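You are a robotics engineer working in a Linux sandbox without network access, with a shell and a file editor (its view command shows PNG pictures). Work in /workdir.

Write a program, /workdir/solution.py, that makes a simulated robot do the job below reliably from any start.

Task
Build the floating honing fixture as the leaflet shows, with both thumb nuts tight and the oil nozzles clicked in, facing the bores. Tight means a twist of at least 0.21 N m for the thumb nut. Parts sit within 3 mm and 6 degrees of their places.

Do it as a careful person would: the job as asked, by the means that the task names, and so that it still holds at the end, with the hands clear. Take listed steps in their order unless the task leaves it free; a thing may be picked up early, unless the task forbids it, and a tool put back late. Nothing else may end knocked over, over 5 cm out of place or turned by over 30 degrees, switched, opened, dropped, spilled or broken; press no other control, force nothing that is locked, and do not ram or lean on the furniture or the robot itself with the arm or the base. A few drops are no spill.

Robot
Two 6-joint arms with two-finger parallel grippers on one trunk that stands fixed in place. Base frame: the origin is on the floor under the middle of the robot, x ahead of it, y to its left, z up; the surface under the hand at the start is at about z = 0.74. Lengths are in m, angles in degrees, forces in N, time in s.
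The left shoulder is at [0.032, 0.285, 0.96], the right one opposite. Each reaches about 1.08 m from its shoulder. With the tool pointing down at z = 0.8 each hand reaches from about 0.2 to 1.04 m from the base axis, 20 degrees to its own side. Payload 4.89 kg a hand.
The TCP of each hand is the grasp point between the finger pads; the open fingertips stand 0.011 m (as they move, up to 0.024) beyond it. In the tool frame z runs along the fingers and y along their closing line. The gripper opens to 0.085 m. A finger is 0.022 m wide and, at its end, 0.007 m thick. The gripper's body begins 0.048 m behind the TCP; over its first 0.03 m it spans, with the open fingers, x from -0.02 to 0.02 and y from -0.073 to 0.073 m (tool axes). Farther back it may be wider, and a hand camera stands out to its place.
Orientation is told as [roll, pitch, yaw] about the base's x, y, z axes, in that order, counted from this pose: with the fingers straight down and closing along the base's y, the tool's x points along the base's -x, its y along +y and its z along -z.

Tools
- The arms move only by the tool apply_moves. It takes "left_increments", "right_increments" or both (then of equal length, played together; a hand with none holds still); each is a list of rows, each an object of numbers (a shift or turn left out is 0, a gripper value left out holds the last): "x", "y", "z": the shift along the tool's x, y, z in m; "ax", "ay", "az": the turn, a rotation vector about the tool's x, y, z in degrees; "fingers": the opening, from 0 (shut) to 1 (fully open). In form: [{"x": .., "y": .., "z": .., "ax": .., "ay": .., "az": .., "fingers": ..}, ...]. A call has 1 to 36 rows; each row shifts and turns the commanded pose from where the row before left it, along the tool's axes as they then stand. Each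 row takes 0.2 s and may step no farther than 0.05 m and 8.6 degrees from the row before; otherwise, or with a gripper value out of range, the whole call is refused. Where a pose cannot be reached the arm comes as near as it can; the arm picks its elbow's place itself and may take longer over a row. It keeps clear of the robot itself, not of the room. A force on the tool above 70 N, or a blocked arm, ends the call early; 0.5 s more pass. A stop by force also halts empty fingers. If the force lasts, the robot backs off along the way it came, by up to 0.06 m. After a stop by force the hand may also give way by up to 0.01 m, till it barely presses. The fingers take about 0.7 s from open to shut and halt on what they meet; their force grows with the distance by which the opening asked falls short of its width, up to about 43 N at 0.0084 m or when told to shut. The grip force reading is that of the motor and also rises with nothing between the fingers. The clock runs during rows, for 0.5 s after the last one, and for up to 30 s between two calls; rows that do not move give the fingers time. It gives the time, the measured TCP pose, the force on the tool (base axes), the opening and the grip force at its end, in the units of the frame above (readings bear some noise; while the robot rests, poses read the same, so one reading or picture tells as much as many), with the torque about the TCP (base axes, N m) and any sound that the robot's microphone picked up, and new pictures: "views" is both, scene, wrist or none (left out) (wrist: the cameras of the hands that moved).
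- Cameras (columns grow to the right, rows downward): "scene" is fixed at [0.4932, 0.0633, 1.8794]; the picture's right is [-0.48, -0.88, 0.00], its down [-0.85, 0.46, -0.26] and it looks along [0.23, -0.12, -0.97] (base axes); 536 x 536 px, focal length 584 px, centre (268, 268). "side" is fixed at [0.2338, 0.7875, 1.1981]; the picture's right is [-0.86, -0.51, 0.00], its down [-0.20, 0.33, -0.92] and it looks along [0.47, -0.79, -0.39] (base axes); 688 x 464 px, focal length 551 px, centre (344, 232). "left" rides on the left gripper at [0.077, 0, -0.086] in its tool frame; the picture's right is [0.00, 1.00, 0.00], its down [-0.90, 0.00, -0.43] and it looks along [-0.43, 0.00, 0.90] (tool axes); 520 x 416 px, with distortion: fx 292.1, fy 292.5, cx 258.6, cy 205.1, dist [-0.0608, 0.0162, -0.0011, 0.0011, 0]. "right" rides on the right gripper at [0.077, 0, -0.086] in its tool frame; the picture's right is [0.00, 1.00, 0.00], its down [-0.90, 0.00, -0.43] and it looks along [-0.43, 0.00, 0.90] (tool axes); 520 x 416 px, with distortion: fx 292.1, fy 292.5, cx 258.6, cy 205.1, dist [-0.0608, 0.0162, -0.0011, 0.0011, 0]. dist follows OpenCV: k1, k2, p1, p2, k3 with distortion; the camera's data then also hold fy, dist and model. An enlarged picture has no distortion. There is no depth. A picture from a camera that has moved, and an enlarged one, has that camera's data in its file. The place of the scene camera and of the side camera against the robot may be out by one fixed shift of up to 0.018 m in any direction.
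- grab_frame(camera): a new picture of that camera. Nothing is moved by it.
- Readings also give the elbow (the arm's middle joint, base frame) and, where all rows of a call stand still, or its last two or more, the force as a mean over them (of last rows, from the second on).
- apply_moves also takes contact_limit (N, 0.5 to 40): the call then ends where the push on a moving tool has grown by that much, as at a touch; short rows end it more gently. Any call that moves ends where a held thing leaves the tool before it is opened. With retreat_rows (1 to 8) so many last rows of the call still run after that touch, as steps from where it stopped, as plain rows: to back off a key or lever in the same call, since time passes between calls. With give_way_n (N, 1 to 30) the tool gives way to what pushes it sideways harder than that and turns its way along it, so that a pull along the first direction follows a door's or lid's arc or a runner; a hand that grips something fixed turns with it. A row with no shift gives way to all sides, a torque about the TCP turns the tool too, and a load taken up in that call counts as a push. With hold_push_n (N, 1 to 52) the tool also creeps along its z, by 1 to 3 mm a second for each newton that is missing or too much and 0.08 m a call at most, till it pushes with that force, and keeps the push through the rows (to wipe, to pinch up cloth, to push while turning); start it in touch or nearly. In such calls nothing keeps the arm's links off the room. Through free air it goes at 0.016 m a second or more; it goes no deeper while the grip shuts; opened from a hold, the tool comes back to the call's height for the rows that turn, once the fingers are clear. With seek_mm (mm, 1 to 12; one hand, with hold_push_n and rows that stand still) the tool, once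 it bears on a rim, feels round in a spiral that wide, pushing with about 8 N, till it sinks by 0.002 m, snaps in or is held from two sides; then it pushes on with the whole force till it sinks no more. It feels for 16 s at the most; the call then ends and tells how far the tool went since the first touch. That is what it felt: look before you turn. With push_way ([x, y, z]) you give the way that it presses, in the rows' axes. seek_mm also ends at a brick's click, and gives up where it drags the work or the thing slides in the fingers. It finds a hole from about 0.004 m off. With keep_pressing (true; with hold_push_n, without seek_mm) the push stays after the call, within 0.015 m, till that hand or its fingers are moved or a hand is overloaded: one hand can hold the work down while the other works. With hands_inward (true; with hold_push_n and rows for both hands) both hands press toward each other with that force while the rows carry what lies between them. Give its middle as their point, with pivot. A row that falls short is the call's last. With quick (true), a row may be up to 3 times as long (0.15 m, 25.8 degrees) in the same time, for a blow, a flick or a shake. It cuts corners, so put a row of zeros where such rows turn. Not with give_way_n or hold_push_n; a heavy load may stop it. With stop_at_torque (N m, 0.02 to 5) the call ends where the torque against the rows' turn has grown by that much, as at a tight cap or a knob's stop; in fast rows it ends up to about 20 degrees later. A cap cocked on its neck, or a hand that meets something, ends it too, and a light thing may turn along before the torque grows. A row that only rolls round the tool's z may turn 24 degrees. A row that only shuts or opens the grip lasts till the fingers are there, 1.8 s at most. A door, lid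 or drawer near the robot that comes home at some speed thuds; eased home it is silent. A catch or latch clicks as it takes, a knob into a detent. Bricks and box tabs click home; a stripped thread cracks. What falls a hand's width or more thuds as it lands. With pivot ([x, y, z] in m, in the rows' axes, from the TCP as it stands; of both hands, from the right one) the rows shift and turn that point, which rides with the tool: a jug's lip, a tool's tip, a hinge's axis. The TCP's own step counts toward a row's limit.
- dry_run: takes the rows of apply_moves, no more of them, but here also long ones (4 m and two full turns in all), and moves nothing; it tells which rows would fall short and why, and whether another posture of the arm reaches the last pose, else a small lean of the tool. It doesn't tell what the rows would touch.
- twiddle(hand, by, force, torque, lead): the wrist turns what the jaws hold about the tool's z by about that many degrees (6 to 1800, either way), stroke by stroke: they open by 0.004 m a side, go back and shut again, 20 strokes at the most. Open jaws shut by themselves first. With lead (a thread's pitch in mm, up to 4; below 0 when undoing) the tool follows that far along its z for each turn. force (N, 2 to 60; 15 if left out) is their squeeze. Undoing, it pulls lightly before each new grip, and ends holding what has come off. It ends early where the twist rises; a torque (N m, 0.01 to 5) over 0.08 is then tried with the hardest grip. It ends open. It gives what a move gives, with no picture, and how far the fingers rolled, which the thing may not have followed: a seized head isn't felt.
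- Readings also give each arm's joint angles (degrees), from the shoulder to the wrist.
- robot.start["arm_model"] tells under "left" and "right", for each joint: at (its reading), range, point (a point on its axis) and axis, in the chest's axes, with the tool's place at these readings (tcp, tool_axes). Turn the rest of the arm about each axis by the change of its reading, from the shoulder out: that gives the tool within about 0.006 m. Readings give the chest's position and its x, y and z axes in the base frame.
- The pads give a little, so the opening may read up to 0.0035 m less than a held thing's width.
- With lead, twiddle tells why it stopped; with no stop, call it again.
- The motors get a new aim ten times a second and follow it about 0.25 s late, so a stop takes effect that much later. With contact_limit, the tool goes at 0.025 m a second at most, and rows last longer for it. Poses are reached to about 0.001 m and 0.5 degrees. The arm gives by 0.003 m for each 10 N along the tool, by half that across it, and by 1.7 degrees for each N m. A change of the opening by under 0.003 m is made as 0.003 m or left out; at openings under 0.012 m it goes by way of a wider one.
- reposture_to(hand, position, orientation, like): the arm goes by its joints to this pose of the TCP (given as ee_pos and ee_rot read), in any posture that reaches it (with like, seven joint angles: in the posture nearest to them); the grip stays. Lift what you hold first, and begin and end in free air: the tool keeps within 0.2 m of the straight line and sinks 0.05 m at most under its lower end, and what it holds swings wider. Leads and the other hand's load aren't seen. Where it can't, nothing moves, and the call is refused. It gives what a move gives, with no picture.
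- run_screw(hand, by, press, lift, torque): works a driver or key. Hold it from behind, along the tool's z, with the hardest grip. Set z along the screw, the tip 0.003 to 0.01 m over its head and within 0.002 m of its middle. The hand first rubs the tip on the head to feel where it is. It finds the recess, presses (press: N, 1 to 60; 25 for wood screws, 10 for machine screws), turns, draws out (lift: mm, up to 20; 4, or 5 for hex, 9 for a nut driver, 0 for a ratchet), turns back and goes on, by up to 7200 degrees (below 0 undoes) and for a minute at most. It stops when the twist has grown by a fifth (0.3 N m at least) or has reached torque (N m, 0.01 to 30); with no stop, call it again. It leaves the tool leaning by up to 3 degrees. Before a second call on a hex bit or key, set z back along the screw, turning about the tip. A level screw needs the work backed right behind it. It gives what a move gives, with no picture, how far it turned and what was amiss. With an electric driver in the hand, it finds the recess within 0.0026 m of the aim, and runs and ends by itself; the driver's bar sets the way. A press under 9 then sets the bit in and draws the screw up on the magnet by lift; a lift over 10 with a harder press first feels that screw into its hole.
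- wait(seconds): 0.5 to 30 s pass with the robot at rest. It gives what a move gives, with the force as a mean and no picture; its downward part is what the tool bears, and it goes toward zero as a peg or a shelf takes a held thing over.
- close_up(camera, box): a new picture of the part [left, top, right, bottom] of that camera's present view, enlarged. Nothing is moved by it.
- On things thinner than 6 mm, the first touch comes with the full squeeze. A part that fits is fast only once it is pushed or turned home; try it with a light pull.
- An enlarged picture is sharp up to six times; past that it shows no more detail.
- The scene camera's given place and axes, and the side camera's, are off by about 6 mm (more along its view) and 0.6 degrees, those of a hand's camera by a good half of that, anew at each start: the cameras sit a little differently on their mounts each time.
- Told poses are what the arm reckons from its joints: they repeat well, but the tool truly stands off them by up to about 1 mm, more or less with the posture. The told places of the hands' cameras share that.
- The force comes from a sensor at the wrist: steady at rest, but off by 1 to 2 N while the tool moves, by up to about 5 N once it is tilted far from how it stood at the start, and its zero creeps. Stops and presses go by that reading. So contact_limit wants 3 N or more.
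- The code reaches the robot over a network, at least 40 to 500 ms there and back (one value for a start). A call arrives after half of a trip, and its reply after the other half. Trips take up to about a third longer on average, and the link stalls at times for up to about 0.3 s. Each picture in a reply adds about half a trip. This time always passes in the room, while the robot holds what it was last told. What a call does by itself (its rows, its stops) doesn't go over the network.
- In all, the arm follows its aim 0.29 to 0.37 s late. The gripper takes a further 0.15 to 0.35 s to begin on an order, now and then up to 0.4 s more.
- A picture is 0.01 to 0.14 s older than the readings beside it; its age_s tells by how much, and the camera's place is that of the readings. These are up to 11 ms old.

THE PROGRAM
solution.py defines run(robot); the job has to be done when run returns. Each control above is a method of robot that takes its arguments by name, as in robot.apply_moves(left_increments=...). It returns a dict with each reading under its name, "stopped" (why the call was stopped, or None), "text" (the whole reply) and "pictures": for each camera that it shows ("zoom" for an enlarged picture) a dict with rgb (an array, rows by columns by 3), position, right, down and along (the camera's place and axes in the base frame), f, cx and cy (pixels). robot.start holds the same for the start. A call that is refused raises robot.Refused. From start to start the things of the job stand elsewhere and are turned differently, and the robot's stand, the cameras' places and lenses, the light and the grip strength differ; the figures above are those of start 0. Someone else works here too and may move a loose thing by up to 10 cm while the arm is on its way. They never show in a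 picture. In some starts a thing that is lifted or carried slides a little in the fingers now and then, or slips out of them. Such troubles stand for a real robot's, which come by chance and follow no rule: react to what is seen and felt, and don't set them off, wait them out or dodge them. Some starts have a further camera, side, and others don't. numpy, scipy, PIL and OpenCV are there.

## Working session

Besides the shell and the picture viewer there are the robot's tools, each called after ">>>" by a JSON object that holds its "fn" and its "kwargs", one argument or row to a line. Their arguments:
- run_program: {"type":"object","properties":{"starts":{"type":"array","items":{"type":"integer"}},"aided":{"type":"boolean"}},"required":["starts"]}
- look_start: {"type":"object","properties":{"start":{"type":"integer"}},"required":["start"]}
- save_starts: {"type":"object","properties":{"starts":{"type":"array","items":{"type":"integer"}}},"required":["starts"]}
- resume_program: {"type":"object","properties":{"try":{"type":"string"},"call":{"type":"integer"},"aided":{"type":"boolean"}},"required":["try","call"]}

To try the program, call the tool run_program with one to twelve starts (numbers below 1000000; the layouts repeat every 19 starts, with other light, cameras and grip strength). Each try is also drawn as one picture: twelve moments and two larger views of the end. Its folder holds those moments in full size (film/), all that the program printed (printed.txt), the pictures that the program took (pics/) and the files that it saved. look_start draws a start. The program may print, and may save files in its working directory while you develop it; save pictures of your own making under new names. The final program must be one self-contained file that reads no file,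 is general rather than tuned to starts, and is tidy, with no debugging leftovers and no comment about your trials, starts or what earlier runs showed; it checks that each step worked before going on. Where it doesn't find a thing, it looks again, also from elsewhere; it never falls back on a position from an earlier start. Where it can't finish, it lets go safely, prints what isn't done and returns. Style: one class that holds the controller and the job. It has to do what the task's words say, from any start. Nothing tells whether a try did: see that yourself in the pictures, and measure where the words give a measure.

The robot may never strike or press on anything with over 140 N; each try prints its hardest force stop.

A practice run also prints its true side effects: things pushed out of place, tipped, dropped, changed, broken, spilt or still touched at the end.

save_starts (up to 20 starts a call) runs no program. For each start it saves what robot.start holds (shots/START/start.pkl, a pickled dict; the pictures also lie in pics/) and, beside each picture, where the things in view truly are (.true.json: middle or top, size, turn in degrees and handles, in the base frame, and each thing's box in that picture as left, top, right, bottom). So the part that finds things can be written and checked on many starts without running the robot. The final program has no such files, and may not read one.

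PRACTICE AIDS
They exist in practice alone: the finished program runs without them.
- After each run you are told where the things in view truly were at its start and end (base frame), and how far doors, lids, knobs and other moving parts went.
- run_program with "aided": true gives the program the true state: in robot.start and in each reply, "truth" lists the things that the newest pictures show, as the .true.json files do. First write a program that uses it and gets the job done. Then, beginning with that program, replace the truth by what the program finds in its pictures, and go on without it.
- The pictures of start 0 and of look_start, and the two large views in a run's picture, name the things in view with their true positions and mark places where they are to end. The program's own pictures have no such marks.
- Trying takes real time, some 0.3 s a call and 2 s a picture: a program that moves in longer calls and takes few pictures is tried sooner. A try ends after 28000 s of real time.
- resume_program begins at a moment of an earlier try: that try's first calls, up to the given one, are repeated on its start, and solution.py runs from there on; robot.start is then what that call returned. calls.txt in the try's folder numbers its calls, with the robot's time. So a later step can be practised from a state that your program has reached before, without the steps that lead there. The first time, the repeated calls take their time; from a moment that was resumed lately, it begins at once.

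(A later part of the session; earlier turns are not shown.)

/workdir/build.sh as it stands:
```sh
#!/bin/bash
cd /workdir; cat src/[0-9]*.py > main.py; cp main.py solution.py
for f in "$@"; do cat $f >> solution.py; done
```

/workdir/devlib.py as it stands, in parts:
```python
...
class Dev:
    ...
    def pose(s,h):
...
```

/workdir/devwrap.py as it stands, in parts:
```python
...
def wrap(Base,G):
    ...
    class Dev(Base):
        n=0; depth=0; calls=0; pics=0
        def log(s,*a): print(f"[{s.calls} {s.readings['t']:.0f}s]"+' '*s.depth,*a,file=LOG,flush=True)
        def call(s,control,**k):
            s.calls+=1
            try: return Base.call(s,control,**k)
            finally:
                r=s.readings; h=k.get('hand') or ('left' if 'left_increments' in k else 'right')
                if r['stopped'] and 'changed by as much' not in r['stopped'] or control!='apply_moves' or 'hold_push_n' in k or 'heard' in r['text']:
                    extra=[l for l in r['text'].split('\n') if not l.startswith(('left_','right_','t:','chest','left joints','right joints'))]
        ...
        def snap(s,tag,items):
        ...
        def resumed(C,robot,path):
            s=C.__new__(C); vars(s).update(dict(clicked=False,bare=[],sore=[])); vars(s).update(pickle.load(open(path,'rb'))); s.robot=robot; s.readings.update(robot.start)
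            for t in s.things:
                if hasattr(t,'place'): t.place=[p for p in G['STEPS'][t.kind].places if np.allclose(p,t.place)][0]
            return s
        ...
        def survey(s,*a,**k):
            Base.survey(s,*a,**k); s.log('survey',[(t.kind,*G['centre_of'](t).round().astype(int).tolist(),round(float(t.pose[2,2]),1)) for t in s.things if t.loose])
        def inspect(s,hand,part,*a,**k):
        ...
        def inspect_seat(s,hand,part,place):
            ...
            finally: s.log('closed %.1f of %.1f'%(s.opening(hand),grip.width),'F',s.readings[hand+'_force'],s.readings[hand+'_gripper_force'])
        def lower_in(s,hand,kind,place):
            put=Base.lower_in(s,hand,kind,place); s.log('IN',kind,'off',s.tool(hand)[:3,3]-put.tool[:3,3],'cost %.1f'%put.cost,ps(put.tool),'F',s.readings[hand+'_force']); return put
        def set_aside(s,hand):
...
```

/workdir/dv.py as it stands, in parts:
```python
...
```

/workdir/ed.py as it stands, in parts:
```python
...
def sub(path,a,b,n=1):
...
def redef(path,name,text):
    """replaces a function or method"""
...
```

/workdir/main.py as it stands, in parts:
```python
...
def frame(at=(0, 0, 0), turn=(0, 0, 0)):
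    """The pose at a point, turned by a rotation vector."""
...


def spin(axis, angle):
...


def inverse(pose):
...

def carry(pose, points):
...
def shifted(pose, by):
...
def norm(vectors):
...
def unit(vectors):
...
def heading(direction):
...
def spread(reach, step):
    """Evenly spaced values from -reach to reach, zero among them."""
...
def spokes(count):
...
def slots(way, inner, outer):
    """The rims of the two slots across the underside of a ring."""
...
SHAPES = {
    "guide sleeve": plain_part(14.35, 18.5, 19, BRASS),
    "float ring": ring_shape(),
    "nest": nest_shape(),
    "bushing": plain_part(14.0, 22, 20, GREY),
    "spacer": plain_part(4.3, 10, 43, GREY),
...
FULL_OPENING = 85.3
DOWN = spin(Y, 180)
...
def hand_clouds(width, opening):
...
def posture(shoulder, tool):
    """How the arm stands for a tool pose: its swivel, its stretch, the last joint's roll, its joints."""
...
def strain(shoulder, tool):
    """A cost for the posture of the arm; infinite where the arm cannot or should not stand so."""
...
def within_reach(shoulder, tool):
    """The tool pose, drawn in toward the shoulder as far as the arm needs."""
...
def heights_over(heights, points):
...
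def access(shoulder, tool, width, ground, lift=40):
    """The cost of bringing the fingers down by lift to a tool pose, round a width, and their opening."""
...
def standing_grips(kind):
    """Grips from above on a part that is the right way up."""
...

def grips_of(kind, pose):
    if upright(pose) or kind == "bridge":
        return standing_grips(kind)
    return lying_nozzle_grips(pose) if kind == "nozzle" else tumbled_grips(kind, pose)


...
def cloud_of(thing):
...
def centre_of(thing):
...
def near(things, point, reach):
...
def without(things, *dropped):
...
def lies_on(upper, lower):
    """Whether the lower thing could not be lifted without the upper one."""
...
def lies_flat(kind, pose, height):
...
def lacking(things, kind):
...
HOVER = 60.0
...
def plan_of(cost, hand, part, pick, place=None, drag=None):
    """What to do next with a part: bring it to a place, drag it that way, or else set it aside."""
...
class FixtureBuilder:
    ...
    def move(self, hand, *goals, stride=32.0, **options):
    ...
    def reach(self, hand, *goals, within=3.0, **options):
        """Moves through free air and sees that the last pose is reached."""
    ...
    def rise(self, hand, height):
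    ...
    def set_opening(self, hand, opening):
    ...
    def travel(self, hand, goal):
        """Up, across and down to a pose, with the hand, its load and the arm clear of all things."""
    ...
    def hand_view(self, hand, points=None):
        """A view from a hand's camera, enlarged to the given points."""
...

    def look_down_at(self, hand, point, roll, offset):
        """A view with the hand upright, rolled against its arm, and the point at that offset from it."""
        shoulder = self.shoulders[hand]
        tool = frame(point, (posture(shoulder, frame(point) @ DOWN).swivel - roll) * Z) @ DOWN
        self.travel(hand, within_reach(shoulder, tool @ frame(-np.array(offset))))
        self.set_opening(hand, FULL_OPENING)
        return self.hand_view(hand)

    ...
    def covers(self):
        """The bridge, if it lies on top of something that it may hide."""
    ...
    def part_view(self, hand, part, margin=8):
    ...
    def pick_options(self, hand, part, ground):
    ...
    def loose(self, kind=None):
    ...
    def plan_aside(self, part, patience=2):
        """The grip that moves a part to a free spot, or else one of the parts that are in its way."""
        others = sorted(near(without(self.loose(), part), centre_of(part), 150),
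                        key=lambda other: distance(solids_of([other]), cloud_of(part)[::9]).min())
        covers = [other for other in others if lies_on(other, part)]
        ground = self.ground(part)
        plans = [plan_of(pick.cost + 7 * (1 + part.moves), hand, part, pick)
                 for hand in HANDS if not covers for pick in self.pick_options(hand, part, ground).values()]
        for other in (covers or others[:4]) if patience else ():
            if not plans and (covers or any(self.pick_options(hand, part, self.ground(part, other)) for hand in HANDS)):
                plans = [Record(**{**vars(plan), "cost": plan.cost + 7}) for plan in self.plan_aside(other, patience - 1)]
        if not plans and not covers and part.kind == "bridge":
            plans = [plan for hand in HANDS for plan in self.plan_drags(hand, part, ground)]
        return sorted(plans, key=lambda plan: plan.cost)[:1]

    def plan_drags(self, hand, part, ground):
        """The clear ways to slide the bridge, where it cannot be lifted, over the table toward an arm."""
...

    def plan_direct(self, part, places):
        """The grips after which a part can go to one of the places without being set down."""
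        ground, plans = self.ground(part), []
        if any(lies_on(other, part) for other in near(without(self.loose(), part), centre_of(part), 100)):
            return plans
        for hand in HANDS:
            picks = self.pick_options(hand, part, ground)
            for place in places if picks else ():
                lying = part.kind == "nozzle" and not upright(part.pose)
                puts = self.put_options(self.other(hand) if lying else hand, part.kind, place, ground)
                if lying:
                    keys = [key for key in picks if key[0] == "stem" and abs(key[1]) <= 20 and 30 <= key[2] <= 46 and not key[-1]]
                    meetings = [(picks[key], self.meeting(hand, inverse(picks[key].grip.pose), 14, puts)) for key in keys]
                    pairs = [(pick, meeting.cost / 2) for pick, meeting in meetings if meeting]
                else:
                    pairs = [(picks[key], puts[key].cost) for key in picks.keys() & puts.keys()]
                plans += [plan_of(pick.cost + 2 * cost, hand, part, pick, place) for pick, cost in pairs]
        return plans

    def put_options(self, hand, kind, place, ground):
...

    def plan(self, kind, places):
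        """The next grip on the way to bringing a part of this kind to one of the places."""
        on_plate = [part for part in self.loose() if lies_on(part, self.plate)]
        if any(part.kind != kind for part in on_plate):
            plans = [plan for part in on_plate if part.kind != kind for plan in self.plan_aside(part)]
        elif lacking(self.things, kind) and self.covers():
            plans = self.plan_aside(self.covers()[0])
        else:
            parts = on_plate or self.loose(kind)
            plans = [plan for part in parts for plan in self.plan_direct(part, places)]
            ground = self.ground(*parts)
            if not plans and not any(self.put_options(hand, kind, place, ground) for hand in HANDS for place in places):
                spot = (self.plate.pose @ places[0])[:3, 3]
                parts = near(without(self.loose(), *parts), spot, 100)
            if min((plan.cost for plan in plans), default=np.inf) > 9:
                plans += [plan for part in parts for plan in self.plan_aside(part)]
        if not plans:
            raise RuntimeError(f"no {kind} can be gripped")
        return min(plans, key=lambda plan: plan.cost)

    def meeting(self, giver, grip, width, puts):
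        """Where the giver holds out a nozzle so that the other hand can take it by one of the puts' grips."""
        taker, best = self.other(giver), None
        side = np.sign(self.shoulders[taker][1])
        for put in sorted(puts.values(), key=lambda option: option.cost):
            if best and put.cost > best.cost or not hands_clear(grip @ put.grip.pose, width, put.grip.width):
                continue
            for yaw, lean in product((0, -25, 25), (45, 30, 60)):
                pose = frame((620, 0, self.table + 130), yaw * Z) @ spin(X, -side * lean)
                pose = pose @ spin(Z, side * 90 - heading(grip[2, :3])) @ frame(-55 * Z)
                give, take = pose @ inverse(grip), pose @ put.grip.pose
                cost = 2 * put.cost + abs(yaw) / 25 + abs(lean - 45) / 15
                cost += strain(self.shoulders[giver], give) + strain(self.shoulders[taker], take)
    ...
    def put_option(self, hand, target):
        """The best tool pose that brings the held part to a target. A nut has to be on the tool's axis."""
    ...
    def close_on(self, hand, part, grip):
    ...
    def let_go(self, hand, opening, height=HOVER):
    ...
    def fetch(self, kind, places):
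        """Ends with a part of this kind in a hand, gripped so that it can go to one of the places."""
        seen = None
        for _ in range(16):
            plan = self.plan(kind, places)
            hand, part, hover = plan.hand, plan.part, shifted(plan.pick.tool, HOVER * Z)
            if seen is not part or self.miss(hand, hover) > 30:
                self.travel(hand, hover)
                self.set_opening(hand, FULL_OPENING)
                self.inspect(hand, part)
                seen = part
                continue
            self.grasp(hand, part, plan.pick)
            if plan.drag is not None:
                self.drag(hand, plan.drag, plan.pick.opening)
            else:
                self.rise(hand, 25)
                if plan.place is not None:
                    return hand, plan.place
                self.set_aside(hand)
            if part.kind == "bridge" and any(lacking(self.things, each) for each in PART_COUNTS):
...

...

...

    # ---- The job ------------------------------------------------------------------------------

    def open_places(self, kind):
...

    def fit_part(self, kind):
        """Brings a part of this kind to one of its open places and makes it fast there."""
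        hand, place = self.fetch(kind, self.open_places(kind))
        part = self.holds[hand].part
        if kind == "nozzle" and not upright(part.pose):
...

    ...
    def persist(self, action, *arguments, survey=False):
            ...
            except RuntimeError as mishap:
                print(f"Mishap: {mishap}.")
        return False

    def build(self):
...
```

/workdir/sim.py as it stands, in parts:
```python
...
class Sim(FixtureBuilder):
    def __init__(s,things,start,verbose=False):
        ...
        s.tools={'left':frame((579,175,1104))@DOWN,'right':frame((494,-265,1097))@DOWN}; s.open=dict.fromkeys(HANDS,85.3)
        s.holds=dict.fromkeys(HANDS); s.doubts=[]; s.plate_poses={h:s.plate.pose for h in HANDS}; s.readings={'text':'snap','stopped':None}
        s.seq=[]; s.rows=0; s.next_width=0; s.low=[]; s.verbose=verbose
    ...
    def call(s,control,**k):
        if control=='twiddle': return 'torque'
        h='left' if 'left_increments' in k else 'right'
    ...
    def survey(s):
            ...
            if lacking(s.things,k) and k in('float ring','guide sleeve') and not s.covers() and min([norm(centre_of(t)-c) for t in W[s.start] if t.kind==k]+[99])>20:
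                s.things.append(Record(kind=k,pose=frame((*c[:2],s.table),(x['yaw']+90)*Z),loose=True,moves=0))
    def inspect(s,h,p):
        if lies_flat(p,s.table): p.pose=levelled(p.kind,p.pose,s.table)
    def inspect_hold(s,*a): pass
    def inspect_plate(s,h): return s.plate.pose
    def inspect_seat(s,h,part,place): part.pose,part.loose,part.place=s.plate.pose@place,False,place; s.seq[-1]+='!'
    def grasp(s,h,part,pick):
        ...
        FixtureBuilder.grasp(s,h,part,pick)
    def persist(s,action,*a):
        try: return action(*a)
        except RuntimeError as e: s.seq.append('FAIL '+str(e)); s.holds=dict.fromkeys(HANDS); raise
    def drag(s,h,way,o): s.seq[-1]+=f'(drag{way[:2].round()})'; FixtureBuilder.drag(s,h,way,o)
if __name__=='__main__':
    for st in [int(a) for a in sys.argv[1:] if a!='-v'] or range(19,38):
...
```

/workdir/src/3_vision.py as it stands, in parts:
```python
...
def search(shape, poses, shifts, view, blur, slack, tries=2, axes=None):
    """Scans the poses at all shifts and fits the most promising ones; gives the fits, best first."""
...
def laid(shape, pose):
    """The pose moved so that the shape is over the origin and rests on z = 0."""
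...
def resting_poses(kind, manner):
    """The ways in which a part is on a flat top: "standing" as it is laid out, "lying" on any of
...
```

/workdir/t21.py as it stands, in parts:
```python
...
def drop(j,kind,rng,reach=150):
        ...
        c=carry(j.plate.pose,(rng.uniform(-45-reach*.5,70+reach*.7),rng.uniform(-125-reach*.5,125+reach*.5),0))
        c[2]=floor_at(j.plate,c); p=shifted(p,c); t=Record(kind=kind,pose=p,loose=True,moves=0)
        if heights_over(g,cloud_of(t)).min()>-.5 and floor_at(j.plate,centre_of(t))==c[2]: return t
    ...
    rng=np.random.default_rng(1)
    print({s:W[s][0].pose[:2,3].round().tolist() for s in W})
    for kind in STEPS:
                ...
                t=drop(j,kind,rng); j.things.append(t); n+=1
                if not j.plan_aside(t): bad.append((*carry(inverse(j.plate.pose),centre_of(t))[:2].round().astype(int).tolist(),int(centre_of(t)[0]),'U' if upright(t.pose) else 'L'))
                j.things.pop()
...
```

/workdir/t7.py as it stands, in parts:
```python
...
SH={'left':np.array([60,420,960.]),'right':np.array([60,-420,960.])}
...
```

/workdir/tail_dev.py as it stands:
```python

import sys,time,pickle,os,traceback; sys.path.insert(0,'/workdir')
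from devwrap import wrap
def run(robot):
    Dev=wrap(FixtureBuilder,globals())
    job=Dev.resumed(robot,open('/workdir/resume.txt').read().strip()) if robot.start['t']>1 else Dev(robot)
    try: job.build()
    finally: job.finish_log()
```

```bash
cd /workdir && cat > e8.py <<'EOF'
from ed import *
sub(P,'''def grips_of(''','''def shoving_poses(shoulder, part, way):
    """Tool poses from which the shut fingertips can push a part that way."""
    cloud, centre = cloud_of(part), centre_of(part)
    ahead = cloud[abs((cloud - centre) @ np.cross(Z, way)) < 14]
    lean = np.cross(unit((centre - shoulder) * (1, 1, 0)), Z)
    for tilt, yaw in product((0, 15, 30, 45), range(0, 360, 90)):
        tool = frame(centre, tilt * lean) @ spin(Z, heading(way) + yaw) @ DOWN
        tips = carry(tool, hand_clouds(0, 0)[0])
        for lift in (1.5, (cloud[:, 2].max() - cloud[:, 2].min()) * 0.7):
            low = tips + (cloud[:, 2].min() + lift - tips[:, 2].min()) * Z
            front = low[low[:, 2] < cloud[:, 2].max() + 3] @ way
            yield shifted(tool, low[0] - tips[0] + ((ahead @ way).min() - 7 - front.max()) * way), tilt / 15 + lift / 4


def grips_of(''')
sub(J,'''        if not plans and not covers and part.kind == "bridge":
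            plans = [plan for hand in HANDS for plan in self.plan_drags(hand, part, ground)]
        return''','''        if not plans and not covers and part.kind == "bridge":
            plans = [plan for hand in HANDS for plan in self.plan_drags(hand, part, ground)]
        elif not plans and not covers and part.measured:
            plans = self.plan_shoves(part, ground)
        return''')
sub(J,'''    def plan_direct(''','''    def plan_shoves(self, part, ground):
        """The clear ways to push a part, which cannot be gripped where it lies, with the shut fingers."""
        cloud, with_part, plans = cloud_of(part)[::3], self.ground(), []
        for way in spokes(16):
            rubs = [(heights_over(ground.tight, cloud + gone * way) < -2).sum() for gone in range(0, 71, 10)]
            length = 10 * np.argmax(np.append(rubs, np.inf) > rubs[0] + 1) - 10
            options = []
            for hand, shoulder in self.shoulders.items() if length >= 30 else ():
                for tool, cost in shoving_poses(shoulder, part, way):
                    cost += access(shoulder, tool, 0, with_part)[0]
                    for gone in range(length, 0, -10) if cost < np.inf else ():
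                        cost += access(shoulder, shifted(tool, gone * way), 0, ground)[0] / 5
                    options.append(plan_of(cost, hand, part, Record(tool=tool, opening=0), drag=length * way))
            for plan in sorted((option for option in options if option.cost < np.inf), key=lambda each: each.cost)[:1]:
                moved = Record(kind=part.kind, pose=shifted(part.pose, (length - 7) * way))
                picks = [pick.cost for hand in HANDS for pick in self.pick_options(hand, moved, ground).values()]
                plan.cost += 60 + min(picks + [80]) + centre_of(moved)[0] / 20
                plans.append(plan)
        return plans

    def plan_direct(''')
redef(J,'plan','''
    def plan(self, kind, places):
        """The next move on the way to bringing a part of this kind to one of the places."""
        on_plate = self.on_plate()
        if any(part.kind != kind for part in on_plate):
            parts = [part for part in on_plate if part.kind != kind]
            plans = [plan for part in parts for plan in self.plan_aside(part)]
        elif lacking(self.things, kind) and self.covers():
            parts = self.covers()
            plans = self.plan_aside(parts[0])
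        else:
            parts = on_plate or self.loose(kind)
            plans = [plan for part in parts for plan in self.plan_direct(part, places)]
            ground = self.ground(*parts)
            if not plans and not any(self.put_options(hand, kind, place, ground) for hand in HANDS for place in places):
                spot = (self.plate.pose @ places[0])[:3, 3]
                parts = near(without(self.loose(), *parts), spot, 100)
            if min((plan.cost for plan in plans), default=np.inf) > 9:
                plans += [plan for part in parts for plan in self.plan_aside(part)]
        plans += [self.plan_look(part) for part in parts if not part.measured]
        if not plans:
            raise RuntimeError(f"no {kind} can be gripped")
        return min(plans, key=lambda plan: plan.cost)

    def plan_look(self, part):
        """A close look at a part, for when no grip on it is known."""
        hand = HANDS[int(centre_of(part)[1] < 0)]
        return plan_of(500, hand, part, Record(tool=self.viewpoint(hand, centre_of(part), 0, (10, 0, 40))))

    def on_plate(self):
        return [part for part in self.loose() if lies_on(part, self.plate)]
''')
redef(J,'look_down_at','''
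    def viewpoint(self, hand, point, roll, offset):
        """The hand upright, rolled against its arm, with the point at that offset from it."""
        shoulder = self.shoulders[hand]
        tool = frame(point, (posture(shoulder, frame(point) @ DOWN).swivel - roll) * Z) @ DOWN
        return within_reach(shoulder, tool @ frame(-np.array(offset)))

    def look_down_at(self, hand, point, roll, offset):
        self.travel(hand, self.viewpoint(hand, point, roll, offset))
        self.set_opening(hand, FULL_OPENING)
        return self.hand_view(hand)
''')
redef(J,'grasp','''
    def come_down(self, hand, part, pick):
        self.set_opening(hand, pick.opening)
        self.reach(hand, shifted(pick.tool, 35 * Z), within=1.0, stride=15)
        if self.move(hand, pick.tool, stride=4, contact_limit=6) and self.tool(hand)[2, 3] > pick.tool[2, 3] + 2:
            raise RuntimeError(f"the fingers met something beside the {part.kind}")

    def grasp(self, hand, part, pick):
        self.come_down(hand, part, pick)
        self.close_on(hand, part, pick.grip)
''')
redef(J,'drag','''
    def drag(self, hand, part, pick, way):
        """Slides a part over the table: held, or pushed by the shut fingers."""
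        if pick.opening:
            self.grasp(hand, part, pick)
        else:
            self.come_down(hand, part, pick)
        start, lift = self.tool(hand), (2 if pick.opening else 0) * Z
        self.move(hand, shifted(start, lift), shifted(start, way + lift), stride=4, contact_limit=12)
        gone = self.tool(hand)[:3, 3] - start[:3, 3] - lift
        if pick.opening:
            self.move(hand, shifted(start, gone))
            self.let_go(hand, pick.opening)
        else:
            part.pose = shifted(part.pose, max(0, norm(gone) - 7) * unit(way))
            self.move(hand, shifted(start, gone - 4 * unit(way)))
            self.rise(hand, HOVER)
''')
sub(J,'''            self.grasp(hand, part, plan.pick)
            if plan.drag is not None:
                self.drag(hand, plan.drag, plan.pick.opening)
            else:
                self.rise(hand, 25)
''','''            if plan.drag is not None:
                self.drag(hand, part, plan.pick, plan.drag)
            else:
                self.grasp(hand, part, plan.pick)
                self.rise(hand, 25)
''')
sub(J,'''    # ---- The job ''','''    def centre_nest(self, nest):
        """A nest floats along its slots. If it has been pushed off its middle, the fingers squeeze it back."""
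        grips = [grip.pose for grip in standing_grips("nest") if grip.key == (0, 3, 0, 0) or grip.key == (0, 3, 90, 0)]
        tools = [(hand, self.plate_poses[hand] @ nest.place @ frame(3 * Z) @ grip)
                 for hand in HANDS for grip in grips if abs(grip[0, 1]) > 0.9]
        hand, tool = min(tools, key=lambda each: strain(self.shoulders[each[0]], shifted(each[1], HOVER * Z)))
        self.travel(hand, shifted(tool, HOVER * Z))
        self.set_opening(hand, FULL_OPENING)
        seat, view = self.plate_poses[hand] @ nest.place, self.part_view(hand, nest, 14)
        view.blockers = [solid for solid in view.blockers if norm(solid[0][:2, 3] - seat[:2, 3]) > 1]
        fits = search(SHAPES["nest"], [seat], spread(12, 1)[:, None] * seat[:3, 0], view, 1.0, [2] + [0.3] * 5, 3)
        off = min((norm(found.pose[:2, 3] - seat[:2, 3]) for found in fits[:1] if found.support > 0.4), default=9)
        if off > 1.5:
            self.come_down(hand, nest, Record(tool=tool, opening=62 + 2 * off))
            self.set_opening(hand, 52)
            self.set_opening(hand, 64)
            self.rise(hand, HOVER)

    # ---- The job ''')
sub(J,'''        hand, place = self.fetch(kind, self.open_places(kind))
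''','''        if self.shaken and not self.on_plate():
            nozzles = [thing.place[1, 3] for thing in self.things if thing.kind == "nozzle" and not thing.loose]
            for nest in self.things:
                if nest.kind == "nest" and not nest.loose and nest.place[1, 3] not in nozzles:
                    self.centre_nest(nest)
            self.shaken = False
        hand, place = self.fetch(kind, self.open_places(kind))
''')
sub(J,'''                print(f"Mishap: {mishap}.")
''','''                print(f"Mishap: {mishap}.")
                self.shaken = True
''')
sub(J,'[grip.pose for grip in standing_grips("nest") if grip.key == (0, 3, 0, 0) or grip.key == (0, 3, 90, 0)]','[grip.pose for grip in standing_grips("nest") if grip.key[0] == 0 and abs(grip.pose[0, 1]) > 0.99]')
sub(J,'for hand in HANDS for grip in grips if abs(grip[0, 1]) > 0.9]','for hand in HANDS for grip in grips]')
EOF
python3 e8.py; ./build.sh; sed -i 's/t=Record(kind=kind,pose=p,loose=True,moves=0)/t=Record(kind=kind,pose=p,loose=True,moves=0,measured=True)/' t21.py
python3 - <<'EOF'
s=open('/workdir/t21.py').read()
s=s.replace("if not j.plan_aside(t): bad","t0=time.time(); pl=j.plan_aside(t)\n                if pl and pl[0].drag is not None: print('   shove',kind,centre_of(t).round(),pl[0].drag.round(),'%.0f %.1fs'%(pl[0].cost,time.time()-t0))\n                if not pl: bad")
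open('/workdir/t21.py','w').write(s)
EOF
time python3 t21.py
```

```text
{'left': array([ 59.83, 420.02, 960.  ]), 'right': array([  60.17, -419.98,  960.  ])}
{19: [808.0, -43.0], 20: [814.0, -48.0], 21: [799.0, 97.0], 22: [813.0, 91.0], 23: [806.0, 95.0], 24: [817.0, 90.0], 25: [867.0, 54.0], 26: [808.0, 105.0], 27: [824.0, 7.0], 28: [802.0, -10.0], 29: [801.0, -4.0], 30: [811.0, -4.0], 31: [810.0, 49.0], 32: [812.0, -106.0], 33: [810.0, 9.0], 34: [799.0, -7.0], 35: [817.0, 4.0], 36: [872.0, -103.0], 37: [811.0, -53.0]}Traceback (most recent call last):
  File "/workdir/t21.py", line 28, in <module>
    t=drop(j,kind,rng); j.things.append(t); n+=1
  File "/workdir/t21.py", line 14, in drop
    P=resting_poses(kind,True); p=P[rng.integers(len(P))] if lying or kind=='nozzle' else spin(Z,rng.uniform(0,360))@P[0]
  File "/workdir/main.py", line 711, in resting_poses
    tilts = {"standing": (0,), "lying": (0, 90, 180), "leaning": (17, 34, 51, 70, 110, 135, 160)}[manner]
            ~~~~~~~~~~~~~~~~~~~~~~~~~~~~~~~~~~~~~~~~~~~~~~~~~~~~~~~~~~~~~~~~~~~~~~~~~~~~~~~~~~~~~^^^^^^^^
KeyError: True

real	0m0.469s
user	0m0.712s
sys	0m0.080s
```

```bash
cd /workdir && python3 - <<'EOF'
s=open('/workdir/t21.py').read()
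s=s.replace("P=resting_poses(kind,True);","P=[laid(SHAPES[kind],q) for q in resting_poses(kind,'lying')];").replace("    print({s:W","    0 and print({s:W")
open('/workdir/t21.py','w').write(s)
EOF
time python3 t21.py
```

```text
{'left': array([ 59.83, 420.02, 960.  ]), 'right': array([  60.17, -419.98,  960.  ])}
   shove guide sleeve [996. 110. 758.] [-58. -39.   0.] 128 0.6s
   shove guide sleeve [925. -16. 758.] [14. 69.  0.] 123 0.8s
   shove guide sleeve [ 737. -142.  758.] [-14.  69.   0.] 105 1.2s
guide sleeve 1 of 80 [(31, -96, 842, 'L')]
   shove float ring [728. -22. 767.] [-69.  14.   0.] 109 1.2s
   shove float ring [733.  59. 767.] [-58. -39.   0.] 110 1.1s
   shove float ring [842.  46. 787.] [10. 49.  0.] 127 1.0s
   shove float ring [906. -54. 767.] [39. 58.  0.] 125 0.6s
float ring 0 of 80 []
   shove nest [825. -12. 787.] [-69. -14.   0.] 116 0.7s
   shove nest [1023.  -64.  767.] [-39. -58.   0.] 153 0.6s
nest 0 of 80 []
   shove bushing [898. -54. 782.] [ 6. 29.  0.] 189 0.5s
   shove bushing [ 986. -102.  762.] [-69.  14.   0.] 124 0.8s
   shove bushing [752. -34. 762.] [-39. -58.   0.] 110 0.7s
bushing 0 of 80 []
spacer 2 of 80 [(16, 73, 821, 'U'), (44, 5, 853, 'L')]
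   shove thumb nut [ 857. -100.  776.] [-10.  49.   0.] 189 0.3s
   shove thumb nut [781. -52. 756.] [-69.  14.   0.] 107 0.7s
   shove thumb nut [908. 167. 756.] [-39.  58.   0.] 114 1.0s
   shove thumb nut [901.  31. 756.] [14. 69.  0.] 137 0.4s
   shove thumb nut [791. 101. 756.] [-69. -14.   0.] 108 0.8s
   shove thumb nut [931.  77. 756.] [ 14. -69.   0.] 123 1.1s
thumb nut 0 of 80 []
nozzle 0 of 80 []
real	2m5.451s
user	3m4.985s
sys	0m4.628s
```

```bash
cd /workdir && python3 - <<'EOF'
s=open('/workdir/devwrap.py').read()
s=s.replace("dict(clicked=False,bare=[],sore=[])","dict(clicked=False,drops=[],shaken=False)")
s=s.replace("""        def lower_in(s,hand,kind,place):
""","""        def drag(s,hand,part,pick,way):
            s.log('DRAG' if pick.opening else 'SHOVE',hand,part.kind,way); Base.drag(s,hand,part,pick,way)
        def centre_nest(s,nest):
            n=s.calls; old=G['search']; got=[]
            def spy(*a): got.extend(old(*a)); s.log('NEST',[(G['carry'](inverse(a[1][0]),f.pose[:3,3]),round(float(f.support),2)) for f in got],got and s.snap('nest',[('nest',got[0].pose)])); return got
            G['search']=spy
            try: Base.centre_nest(s,nest)
            finally: G['search']=old
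        def lower_in(s,hand,kind,place):
            if s.inject and s.rng.random()<s.inject*(1 if kind not in s.done else .15):
                s.done.append(kind); r=s.rng; h=s.holds[hand]; put=s.put_option(hand,s.plate.pose@place)
                by=np.array([r.uniform(-90,50),r.uniform(-80,80),0])*(.4 if kind=='bridge' else 1); goal=G['turned_about'](G['shifted'](put.tool,by),r.normal(0,1,3)*(4 if kind=='bridge' else 12),put.tool[:3,3]+by)
                cloud=np.vstack([G['carry'](goal@h.grip,SH[kind].cloud),G['carry'](goal,np.vstack(G['hand_clouds'](h.width,85.3)))])
                goal=G['shifted'](goal,[0,0,24-G['heights_over'](s.ground().wide,cloud).min()]); s.travel(hand,goal)
                s.holds[hand]=None; s.set_opening(hand,85.3); s.drops.append(s.tool(hand)[:2,3]); s.log('INJECT',kind,G['carry'](inverse(s.plate.pose),s.tool(hand)[:3,3]))
                raise RuntimeError('dropped on purpose: '+kind)
""")
s=s.replace("n=0; depth=0;","inject=0; n=0; depth=0;")
s=s.replace("""s.log('survey',[(t.kind,*G['centre_of'](t).round().astype(int).tolist(),round(float(t.pose[2,2]),1)) for t in s.things if t.loose])""",
"""s.log('survey',[(t.kind,*G['centre_of'](t).round().astype(int).tolist(),round(float(t.pose[2,2]),1),round(float(t.merit),2)) for t in s.things if t.loose and not any(G['coincide'](t,o) for o in before)],'lack',{k:G['lacking'](s.things,k) for k in G['PART_COUNTS'] if G['lacking'](s.things,k)})""")
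s=s.replace("            Base.survey(s,*a,**k);","            before=s.loose(); Base.survey(s,*a,**k);")
open('/workdir/devwrap.py','w').write(s)
t=open('/workdir/tail_dev.py').read().replace("    try: job.build()","    job.inject=.35; job.done=getattr(job,'done',[]); job.rng=np.random.default_rng(int(robot.start['pictures']['left']['rgb'].sum()))\n    try: job.build()")
open('/workdir/tail_inj.py','w').write(t)
EOF
./build.sh tail_inj.py; sed -i 's/def lies_flat(p,s.table)//' sim.py; python3 - <<'EOF'
s=open('/workdir/sim.py').read()
s=s.replace("s.doubts=[];","s.doubts=[]; s.drops=[]; s.shaken=False; s.clicked=False; [setattr(t,'measured',False) for t in s.things];")
s=s.replace("        if lies_flat(p,s.table):","        p.measured=True\n        if lies_flat(p.kind,p.pose,s.table):")
s=s.replace("loose=True,moves=0))","loose=True,moves=0,measured=False))")
s=s.replace("def inspect_seat(s,h,part,place): part.pose,part.loose,part.place=s.plate.pose@place,False,place; s.seq[-1]+='!'","def inspect_seat(s,h,part,place): s.seq[-1]+='!'; return 0")
s=s.replace("        if control=='twiddle': return 'torque'","        s.clicked=True\n        if control=='twiddle': s.readings['fingers rolled']=900; return 'torque'")
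s=s.replace("def persist(s,action,*a):\n        try: return action(*a)","def persist(s,action,*a,**k):\n        try: action(*a); return True")
s=s.replace("def drag(s,h,way,o): s.seq[-1]+=f'(drag{way[:2].round()})'; FixtureBuilder.drag(s,h,way,o)","def drag(s,h,p,k,way): FixtureBuilder.drag(s,h,p,k,way); s.seq[-1]+=f'(drag{way[:2].round()})'")
s=s.replace("if __name__=='__main__':","Sim.SH={'left':np.array([60,420,960.]),'right':np.array([60,-420,960.])}\nif __name__=='__main__':")
open('/workdir/sim.py','w').write(s)
EOF
time python3 sim.py 19 21 36
```

```text
0 29s rows 1556 sleL1! sleL7 sleR1! rinR0! rinL0! nesL0! nesR5! busR0! busR3! spaR0! spaL0! briL0! nutR0! nutR0! nozR0! nozR2 nozL0! []
2 28s rows 1491 briL0 sleL1! sleL3! rinL0! rinL7 rinL0! nesL0! nesL0! busL0! busL0! spaL0! spaR0! briL0! nutR0! nutR0 nutL0! nozR0! nozR0! []
17 39s rows 2221 sleL2 sleR1! sleL8 sleR1! rinR0! rinL1 rinR0! nesL0 nesR0! nesL2 nesR0! busR0! busR4! spaR0! spaR2! briL12/sl-5(drag[-133.  200.]) briL3 briR0! nutR0! nutR0 nutR0 nutR0! nozL1! nozR0 nozL0! []
real	1m36.368s
user	2m12.447s
sys	0m1.929s
```

>>> {"fn": "run_program", "kwargs": {
  "starts": [95,97,99,102,103,112],
  "aided": true
}}

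```text
start 95: the program ran to its end; ended at 879 s after 423 calls; force stops 0; side effects: none; picture: runs/016_start95/film.png
truly, at the start (base frame, m): bronze guide sleeve middle [0.854, 0.096, 0.749], turned -132.0 degrees; brass float ring middle [0.663, 0.122, 0.748], turned -61.0 degrees; black nest middle [0.627, 0.392, 0.749], turned -46.0 degrees; raw bushing middle [0.69, -0.112, 0.75], turned 105.0 degrees; spacer sleeve middle [0.624, -0.235, 0.761], turned 49.0 degrees; bronze guide sleeve middle [1.057, 0.229, 0.749], turned 77.0 degrees; brass float ring middle [0.868, 0.217, 0.748], turned -90.0 degrees; black nest middle [0.949, -0.03, 0.749], turned -132.0 degrees; raw bushing middle [0.913, -0.116, 0.75], turned -87.0 degrees; spacer sleeve middle [0.659, -0.417, 0.761], turned -121.0 degrees; blue clamp bridge middle [0.894, 0.302, 0.756], turned 176.0 degrees; thumb nut middle [0.844, -0.212, 0.75], turned -140.0 degrees; oil nozzle middle [0.704, -0.305, 0.745], turned 70.0 degrees; thumb nut middle [0.878, -0.361, 0.75], turned 1.0 degrees; oil nozzle middle [0.958, -0.202, 0.745], turned 71.0 degrees
truly, at the end (base frame, m): bronze guide sleeve middle [0.81, -0.013, 0.757], turned -131.0 degrees; brass float ring middle [0.81, -0.087, 0.768], turned -90.0 degrees; black nest middle [0.81, -0.014, 0.781], turned 0.0 degrees; raw bushing middle [0.81, -0.087, 0.792], turned 105.0 degrees; spacer sleeve middle [0.811, -0.142, 0.781], turned 53.0 degrees; bronze guide sleeve middle [0.81, -0.087, 0.757], turned 48.0 degrees; brass float ring middle [0.81, -0.014, 0.768], turned -90.0 degrees; black nest middle [0.81, -0.087, 0.781], turned 180.0 degrees; raw bushing middle [0.811, -0.013, 0.792], turned 47.0 degrees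; spacer sleeve middle [0.835, -0.191, 0.75], turned -84.0 degrees; blue clamp bridge middle [0.894, 0.302, 0.756], turned 176.0 degrees; thumb nut middle [0.857, -0.218, 0.75], turned -158.0 degrees; oil nozzle middle [0.704, -0.305, 0.745], turned 70.0 degrees; thumb nut middle [0.878, -0.361, 0.75], turned 1.0 degrees; oil nozzle middle [0.958, -0.202, 0.745], turned 71.0 degrees
Mishap: dropped on purpose: float ring.
Mishap: dropped on purpose: bushing.
Mishap: dropped on purpose: spacer.
Mishap: no spacer can be gripped.
Mishap: no spacer can be gripped.
Mishap: no spacer can be gripped.
Mishap: no spacer can be gripped.
Mishap: no spacer can be gripped.
Mishap: no spacer can be gripped.
Mishap: no spacer can be gripped.
Not fitted: 1 x spacer, 1 x bridge, 2 x thumb nut, 2 x nozzle

start 97: the program ran to its end; ended at 1583 s after 587 calls; force stops 0; side effects: none; picture: runs/016_start97/film.png
truly, at the start (base frame, m): bronze guide sleeve middle [0.946, 0.173, 0.749], turned 140.0 degrees; brass float ring middle [0.808, 0.476, 0.748], turned 29.0 degrees; black nest middle [0.54, 0.326, 0.749], turned 102.0 degrees; raw bushing middle [0.706, 0.188, 0.75], turned 115.0 degrees; spacer sleeve middle [0.743, 0.034, 0.761], turned 145.0 degrees; bronze guide sleeve middle [0.7, 0.093, 0.749], turned 156.0 degrees; brass float ring middle [1.068, 0.369, 0.748], turned -21.0 degrees; black nest middle [0.859, 0.404, 0.749], turned 105.0 degrees; raw bushing middle [0.884, 0.292, 0.75], turned -168.0 degrees; spacer sleeve middle [0.918, -0.343, 0.761], turned -114.0 degrees; blue clamp bridge middle [0.77, 0.405, 0.755], turned -106.0 degrees; thumb nut middle [0.719, -0.261, 0.75], turned 19.0 degrees; oil nozzle middle [0.754, -0.132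, 0.745], turned 146.0 degrees; thumb nut middle [0.848, -0.134, 0.75], turned -166.0 degrees; oil nozzle middle [0.639, -0.2, 0.745], turned -83.0 degrees
truly, at the end (base frame, m): bronze guide sleeve middle [0.81, 0.063, 0.757], turned 125.0 degrees; brass float ring middle [0.81, 0.137, 0.768], turned 90.0 degrees; black nest middle [0.811, 0.137, 0.781], turned 179.0 degrees; raw bushing middle [0.81, 0.137, 0.792], turned 139.0 degrees; spacer sleeve middle [0.81, 0.192, 0.781], turned 14.0 degrees; bronze guide sleeve middle [0.81, 0.137, 0.757], turned 111.0 degrees; brass float ring middle [0.81, 0.063, 0.768], turned -90.0 degrees; black nest middle [0.81, 0.063, 0.781], turned -180.0 degrees; raw bushing middle [0.81, 0.063, 0.792], turned -168.0 degrees; spacer sleeve middle [0.811, 0.008, 0.781], turned -114.0 degrees; blue clamp bridge middle [0.811, 0.101, 0.809], turned -90.0 degrees; thumb nut middle [0.81, 0.008, 0.825], turned 23.0 degrees; oil nozzle middle [0.849, 0.137, 0.796], turned -90.0 degrees; thumb nut middle [0.81, 0.192, 0.825], turned -172.0 degrees; oil nozzle middle [0.848, 0.063, 0.796], turned -91.0 degrees
Mishap: the left hand has missed the bridge.
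Mishap: dropped on purpose: bushing.
Mishap: dropped on purpose: spacer.
Mishap: dropped on purpose: nozzle.
The fixture is built.

start 99: the program ran to its end; ended at 1602 s after 612 calls; force stops 1, the hardest at 70 N; side effects: fx nozzle is still touched; picture: runs/016_start99/film.png
truly, at the start (base frame, m): bronze guide sleeve middle [0.563, 0.272, 0.749], turned -30.0 degrees; brass float ring middle [0.734, 0.21, 0.748], turned 147.0 degrees; black nest middle [0.92, 0.215, 0.749], turned -79.0 degrees; raw bushing middle [0.64, 0.097, 0.75], turned 168.0 degrees; spacer sleeve middle [0.782, -0.209, 0.761], turned -29.0 degrees; bronze guide sleeve middle [0.905, 0.129, 0.749], turned 8.0 degrees; brass float ring middle [1.049, 0.34, 0.748], turned -100.0 degrees; black nest middle [0.76, 0.382, 0.749], turned 3.0 degrees; raw bushing middle [0.967, 0.06, 0.75], turned 159.0 degrees; spacer sleeve middle [0.668, -0.292, 0.761], turned 8.0 degrees; blue clamp bridge middle [0.867, 0.35, 0.746], turned 87.0 degrees; thumb nut middle [0.72, 0.045, 0.75], turned -167.0 degrees; oil nozzle middle [0.848, 0.146, 0.765], turned 118.0 degrees; thumb nut middle [0.77, -0.294, 0.75], turned 95.0 degrees; oil nozzle middle [0.975, -0.244, 0.749], turned -20.0 degrees
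truly, at the end (base frame, m): bronze guide sleeve middle [0.81, 0.137, 0.757], turned -90.0 degrees; brass float ring middle [0.81, 0.063, 0.768], turned 90.0 degrees; black nest middle [0.809, 0.063, 0.781], turned -179.0 degrees; raw bushing middle [0.809, 0.136, 0.792], turned 169.0 degrees; spacer sleeve middle [0.81, 0.192, 0.781], turned 73.0 degrees; bronze guide sleeve middle [0.81, 0.063, 0.757], turned -37.0 degrees; brass float ring middle [0.81, 0.137, 0.768], turned -90.0 degrees; black nest middle [0.808, 0.137, 0.781], turned 0.0 degrees; raw bushing middle [0.809, 0.063, 0.792], turned 159.0 degrees; spacer sleeve middle [0.81, 0.009, 0.781], turned 9.0 degrees; blue clamp bridge middle [0.811, 0.1, 0.809], turned 90.0 degrees; thumb nut middle [0.81, 0.192, 0.825], turned -162.0 degrees; oil nozzle middle [0.962, 0.118, 0.745], turned 78.0 degrees; thumb nut middle [0.81, 0.008, 0.825], turned 96.0 degrees; oil nozzle middle [0.84, 0.137, 0.849], turned -90.0 degrees; leaflet middle [1.133, 0.063, 0.873], turned -85.0 degrees
Mishap: the left hand has missed the nest.
Mishap: dropped on purpose: spacer.
Mishap: dropped on purpose: bridge.
Mishap: dropped on purpose: nozzle.
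Mishap: the nozzle does not sit right.
Mishap: the nozzle does not go in.
Mishap: there is no free spot on the table.
Mishap: there is no free spot on the table.
Mishap: there is no free spot on the table.
Mishap: there is no free spot on the table.
Not fitted: 2 x nozzle
Mishap: there is no free spot on the table.
Mishap: there is no free spot on the table.
Mishap: there is no free spot on the table.
Mishap: there is no free spot on the table.
Mishap: there is no free spot on the table.
Mishap: there is no free spot on the table.
Mishap: there is no free spot on the table.
The hands are not clear.

start 102: the program ran to its end; ended at 1444 s after 663 calls; force stops 0; side effects: fx nozzle is still touched; picture: runs/016_start102/film.png
truly, at the start (base frame, m): bronze guide sleeve middle [0.847, 0.282, 0.749], turned -95.0 degrees; brass float ring middle [0.624, 0.174, 0.748], turned 67.0 degrees; black nest middle [0.628, 0.312, 0.749], turned -109.0 degrees; raw bushing middle [0.909, 0.121, 0.75], turned -55.0 degrees; spacer sleeve middle [0.95, 0.012, 0.761], turned -176.0 degrees; bronze guide sleeve middle [0.783, 0.551, 0.749], turned -178.0 degrees; brass float ring middle [0.738, 0.377, 0.748], turned 59.0 degrees; black nest middle [0.901, 0.513, 0.749], turned 78.0 degrees; raw bushing middle [0.719, 0.029, 0.75], turned 100.0 degrees; spacer sleeve middle [1.023, 0.094, 0.761], turned -136.0 degrees; blue clamp bridge middle [0.923, 0.401, 0.757], turned 13.0 degrees; thumb nut middle [0.8, -0.137, 0.75], turned -136.0 degrees; oil nozzle middle [0.752, -0.327, 0.745], turned -141.0 degrees; thumb nut middle [0.892, -0.156, 0.75], turned 37.0 degrees; oil nozzle middle [1.013, -0.305, 0.745], turned -125.0 degrees
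truly, at the end (base frame, m): bronze guide sleeve middle [0.81, 0.137, 0.757], turned 147.0 degrees; brass float ring middle [0.81, 0.137, 0.768], turned 90.0 degrees; black nest middle [0.81, 0.137, 0.781], turned 180.0 degrees; raw bushing middle [0.81, 0.063, 0.792], turned -55.0 degrees; spacer sleeve middle [0.81, 0.192, 0.781], turned 164.0 degrees; bronze guide sleeve middle [0.81, 0.063, 0.757], turned -133.0 degrees; brass float ring middle [0.81, 0.063, 0.768], turned 90.0 degrees; black nest middle [0.81, 0.064, 0.781], turned 180.0 degrees; raw bushing middle [0.81, 0.137, 0.792], turned 100.0 degrees; spacer sleeve middle [0.81, 0.008, 0.781], turned 164.0 degrees; blue clamp bridge middle [0.811, 0.1, 0.809], turned 90.0 degrees; thumb nut middle [0.81, 0.008, 0.825], turned 40.0 degrees; oil nozzle middle [0.847, 0.137, 0.845], turned -90.0 degrees; thumb nut middle [0.81, 0.192, 0.825], turned 105.0 degrees; oil nozzle middle [1.013, -0.305, 0.745], turned -125.0 degrees; leaflet middle [1.164, 0.14, 0.873], turned -90.0 degrees
Mishap: dropped on purpose: guide sleeve.
Mishap: the float ring is not where it was seen.
Mishap: the nest has slipped out of the left hand.
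Mishap: the nest does not go in.
Mishap: dropped on purpose: spacer.
Mishap: the thumb nut has slipped out of the right hand.
Mishap: dropped on purpose: thumb nut.
Mishap: the nozzle does not sit right.
Mishap: the nozzle does not go in.
Mishap: there is no free spot on the table.
Mishap: there is no free spot on the table.
Mishap: there is no free spot on the table.
Mishap: there is no free spot on the table.
Mishap: there is no free spot on the table.
Not fitted: 2 x nozzle
Mishap: there is no free spot on the table.
Mishap: there is no free spot on the table.
Mishap: there is no free spot on the table.
Mishap: there is no free spot on the table.
Mishap: there is no free spot on the table.
Mishap: there is no free spot on the table.
Mishap: there is no free spot on the table.
The hands are not clear.

start 103: the program ran to its end; ended at 1723 s after 646 calls; force stops 0; side effects: none; picture: runs/016_start103/film.png
truly, at the start (base frame, m): bronze guide sleeve middle [0.738, -0.131, 0.749], turned 171.0 degrees; brass float ring middle [0.73, 0.158, 0.748], turned 97.0 degrees; black nest middle [0.686, 0.02, 0.749], turned -107.0 degrees; raw bushing middle [0.918, 0.05, 0.75], turned -170.0 degrees; spacer sleeve middle [0.858, -0.156, 0.761], turned 25.0 degrees; bronze guide sleeve middle [0.927, 0.126, 0.749], turned 126.0 degrees; brass float ring middle [0.784, 0.458, 0.748], turned -29.0 degrees; black nest middle [0.94, 0.421, 0.749], turned -120.0 degrees; raw bushing middle [1.035, -0.302, 0.75], turned 144.0 degrees; spacer sleeve middle [0.728, -0.457, 0.761], turned -141.0 degrees; blue clamp bridge middle [0.756, 0.275, 0.746], turned 28.0 degrees; thumb nut middle [0.759, -0.348, 0.75], turned -157.0 degrees; oil nozzle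 middle [0.625, -0.158, 0.745], turned 36.0 degrees; thumb nut middle [0.757, -0.266, 0.75], turned 91.0 degrees; oil nozzle middle [0.852, -0.321, 0.745], turned 106.0 degrees
truly, at the end (base frame, m): 
Mishap: dropped on purpose: guide sleeve.
Mishap: dropped on purpose: guide sleeve.
Mishap: dropped on purpose: float ring.
Mishap: dropped on purpose: float ring.
Mishap: dropped on purpose: nest.
Mishap: dropped on purpose: spacer.
Mishap: dropped on purpose: bridge.
The fixture is built.

start 112: the program ran to its end; ended at 1516 s after 550 calls; force stops 0; side effects: none; picture: runs/016_start112/film.png
truly, at the start (base frame, m): bronze guide sleeve middle [0.945, 0.295, 0.749], turned 86.0 degrees; brass float ring middle [0.864, 0.073, 0.748], turned 80.0 degrees; black nest middle [0.865, 0.369, 0.749], turned 58.0 degrees; raw bushing middle [0.753, -0.015, 0.75], turned -7.0 degrees; spacer sleeve middle [0.845, -0.36, 0.761], turned 84.0 degrees; bronze guide sleeve middle [1.058, 0.339, 0.749], turned 123.0 degrees; brass float ring middle [0.701, 0.079, 0.748], turned -145.0 degrees; black nest middle [0.92, 0.167, 0.749], turned 120.0 degrees; raw bushing middle [0.973, -0.104, 0.75], turned -88.0 degrees; spacer sleeve middle [0.931, -0.518, 0.761], turned 128.0 degrees; blue clamp bridge middle [1.102, 0.216, 0.746], turned -61.0 degrees; thumb nut middle [0.762, -0.267, 0.75], turned 143.0 degrees; oil nozzle middle [0.663, -0.305, 0.745], turned 10.0 degrees; thumb nut middle [0.861, -0.445, 0.75], turned 109.0 degrees; oil nozzle middle [0.695, -0.096, 0.745], turned 130.0 degrees
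truly, at the end (base frame, m): bronze guide sleeve middle [0.86, -0.137, 0.757], turned 132.0 degrees; brass float ring middle [0.86, -0.063, 0.768], turned 91.0 degrees; black nest middle [0.86, -0.137, 0.781], turned 0.0 degrees; raw bushing middle [0.86, -0.137, 0.792], turned -7.0 degrees; spacer sleeve middle [0.86, -0.192, 0.781], turned 129.0 degrees; bronze guide sleeve middle [0.86, -0.063, 0.757], turned 147.0 degrees; brass float ring middle [0.86, -0.136, 0.768], turned -90.0 degrees; black nest middle [0.86, -0.063, 0.781], turned -179.0 degrees; raw bushing middle [0.86, -0.063, 0.792], turned -89.0 degrees; spacer sleeve middle [0.86, -0.008, 0.781], turned 143.0 degrees; blue clamp bridge middle [0.86, -0.1, 0.809], turned -90.0 degrees; thumb nut middle [0.86, -0.192, 0.825], turned 140.0 degrees; oil nozzle middle [0.898, -0.063, 0.796], turned -90.0 degrees; thumb nut middle [0.86, -0.008, 0.825], turned 100.0 degrees; oil nozzle middle [0.899, -0.137, 0.796], turned -90.0 degrees
Mishap: dropped on purpose: guide sleeve.
Mishap: the left hand has missed the guide sleeve.
The fixture is built.
```

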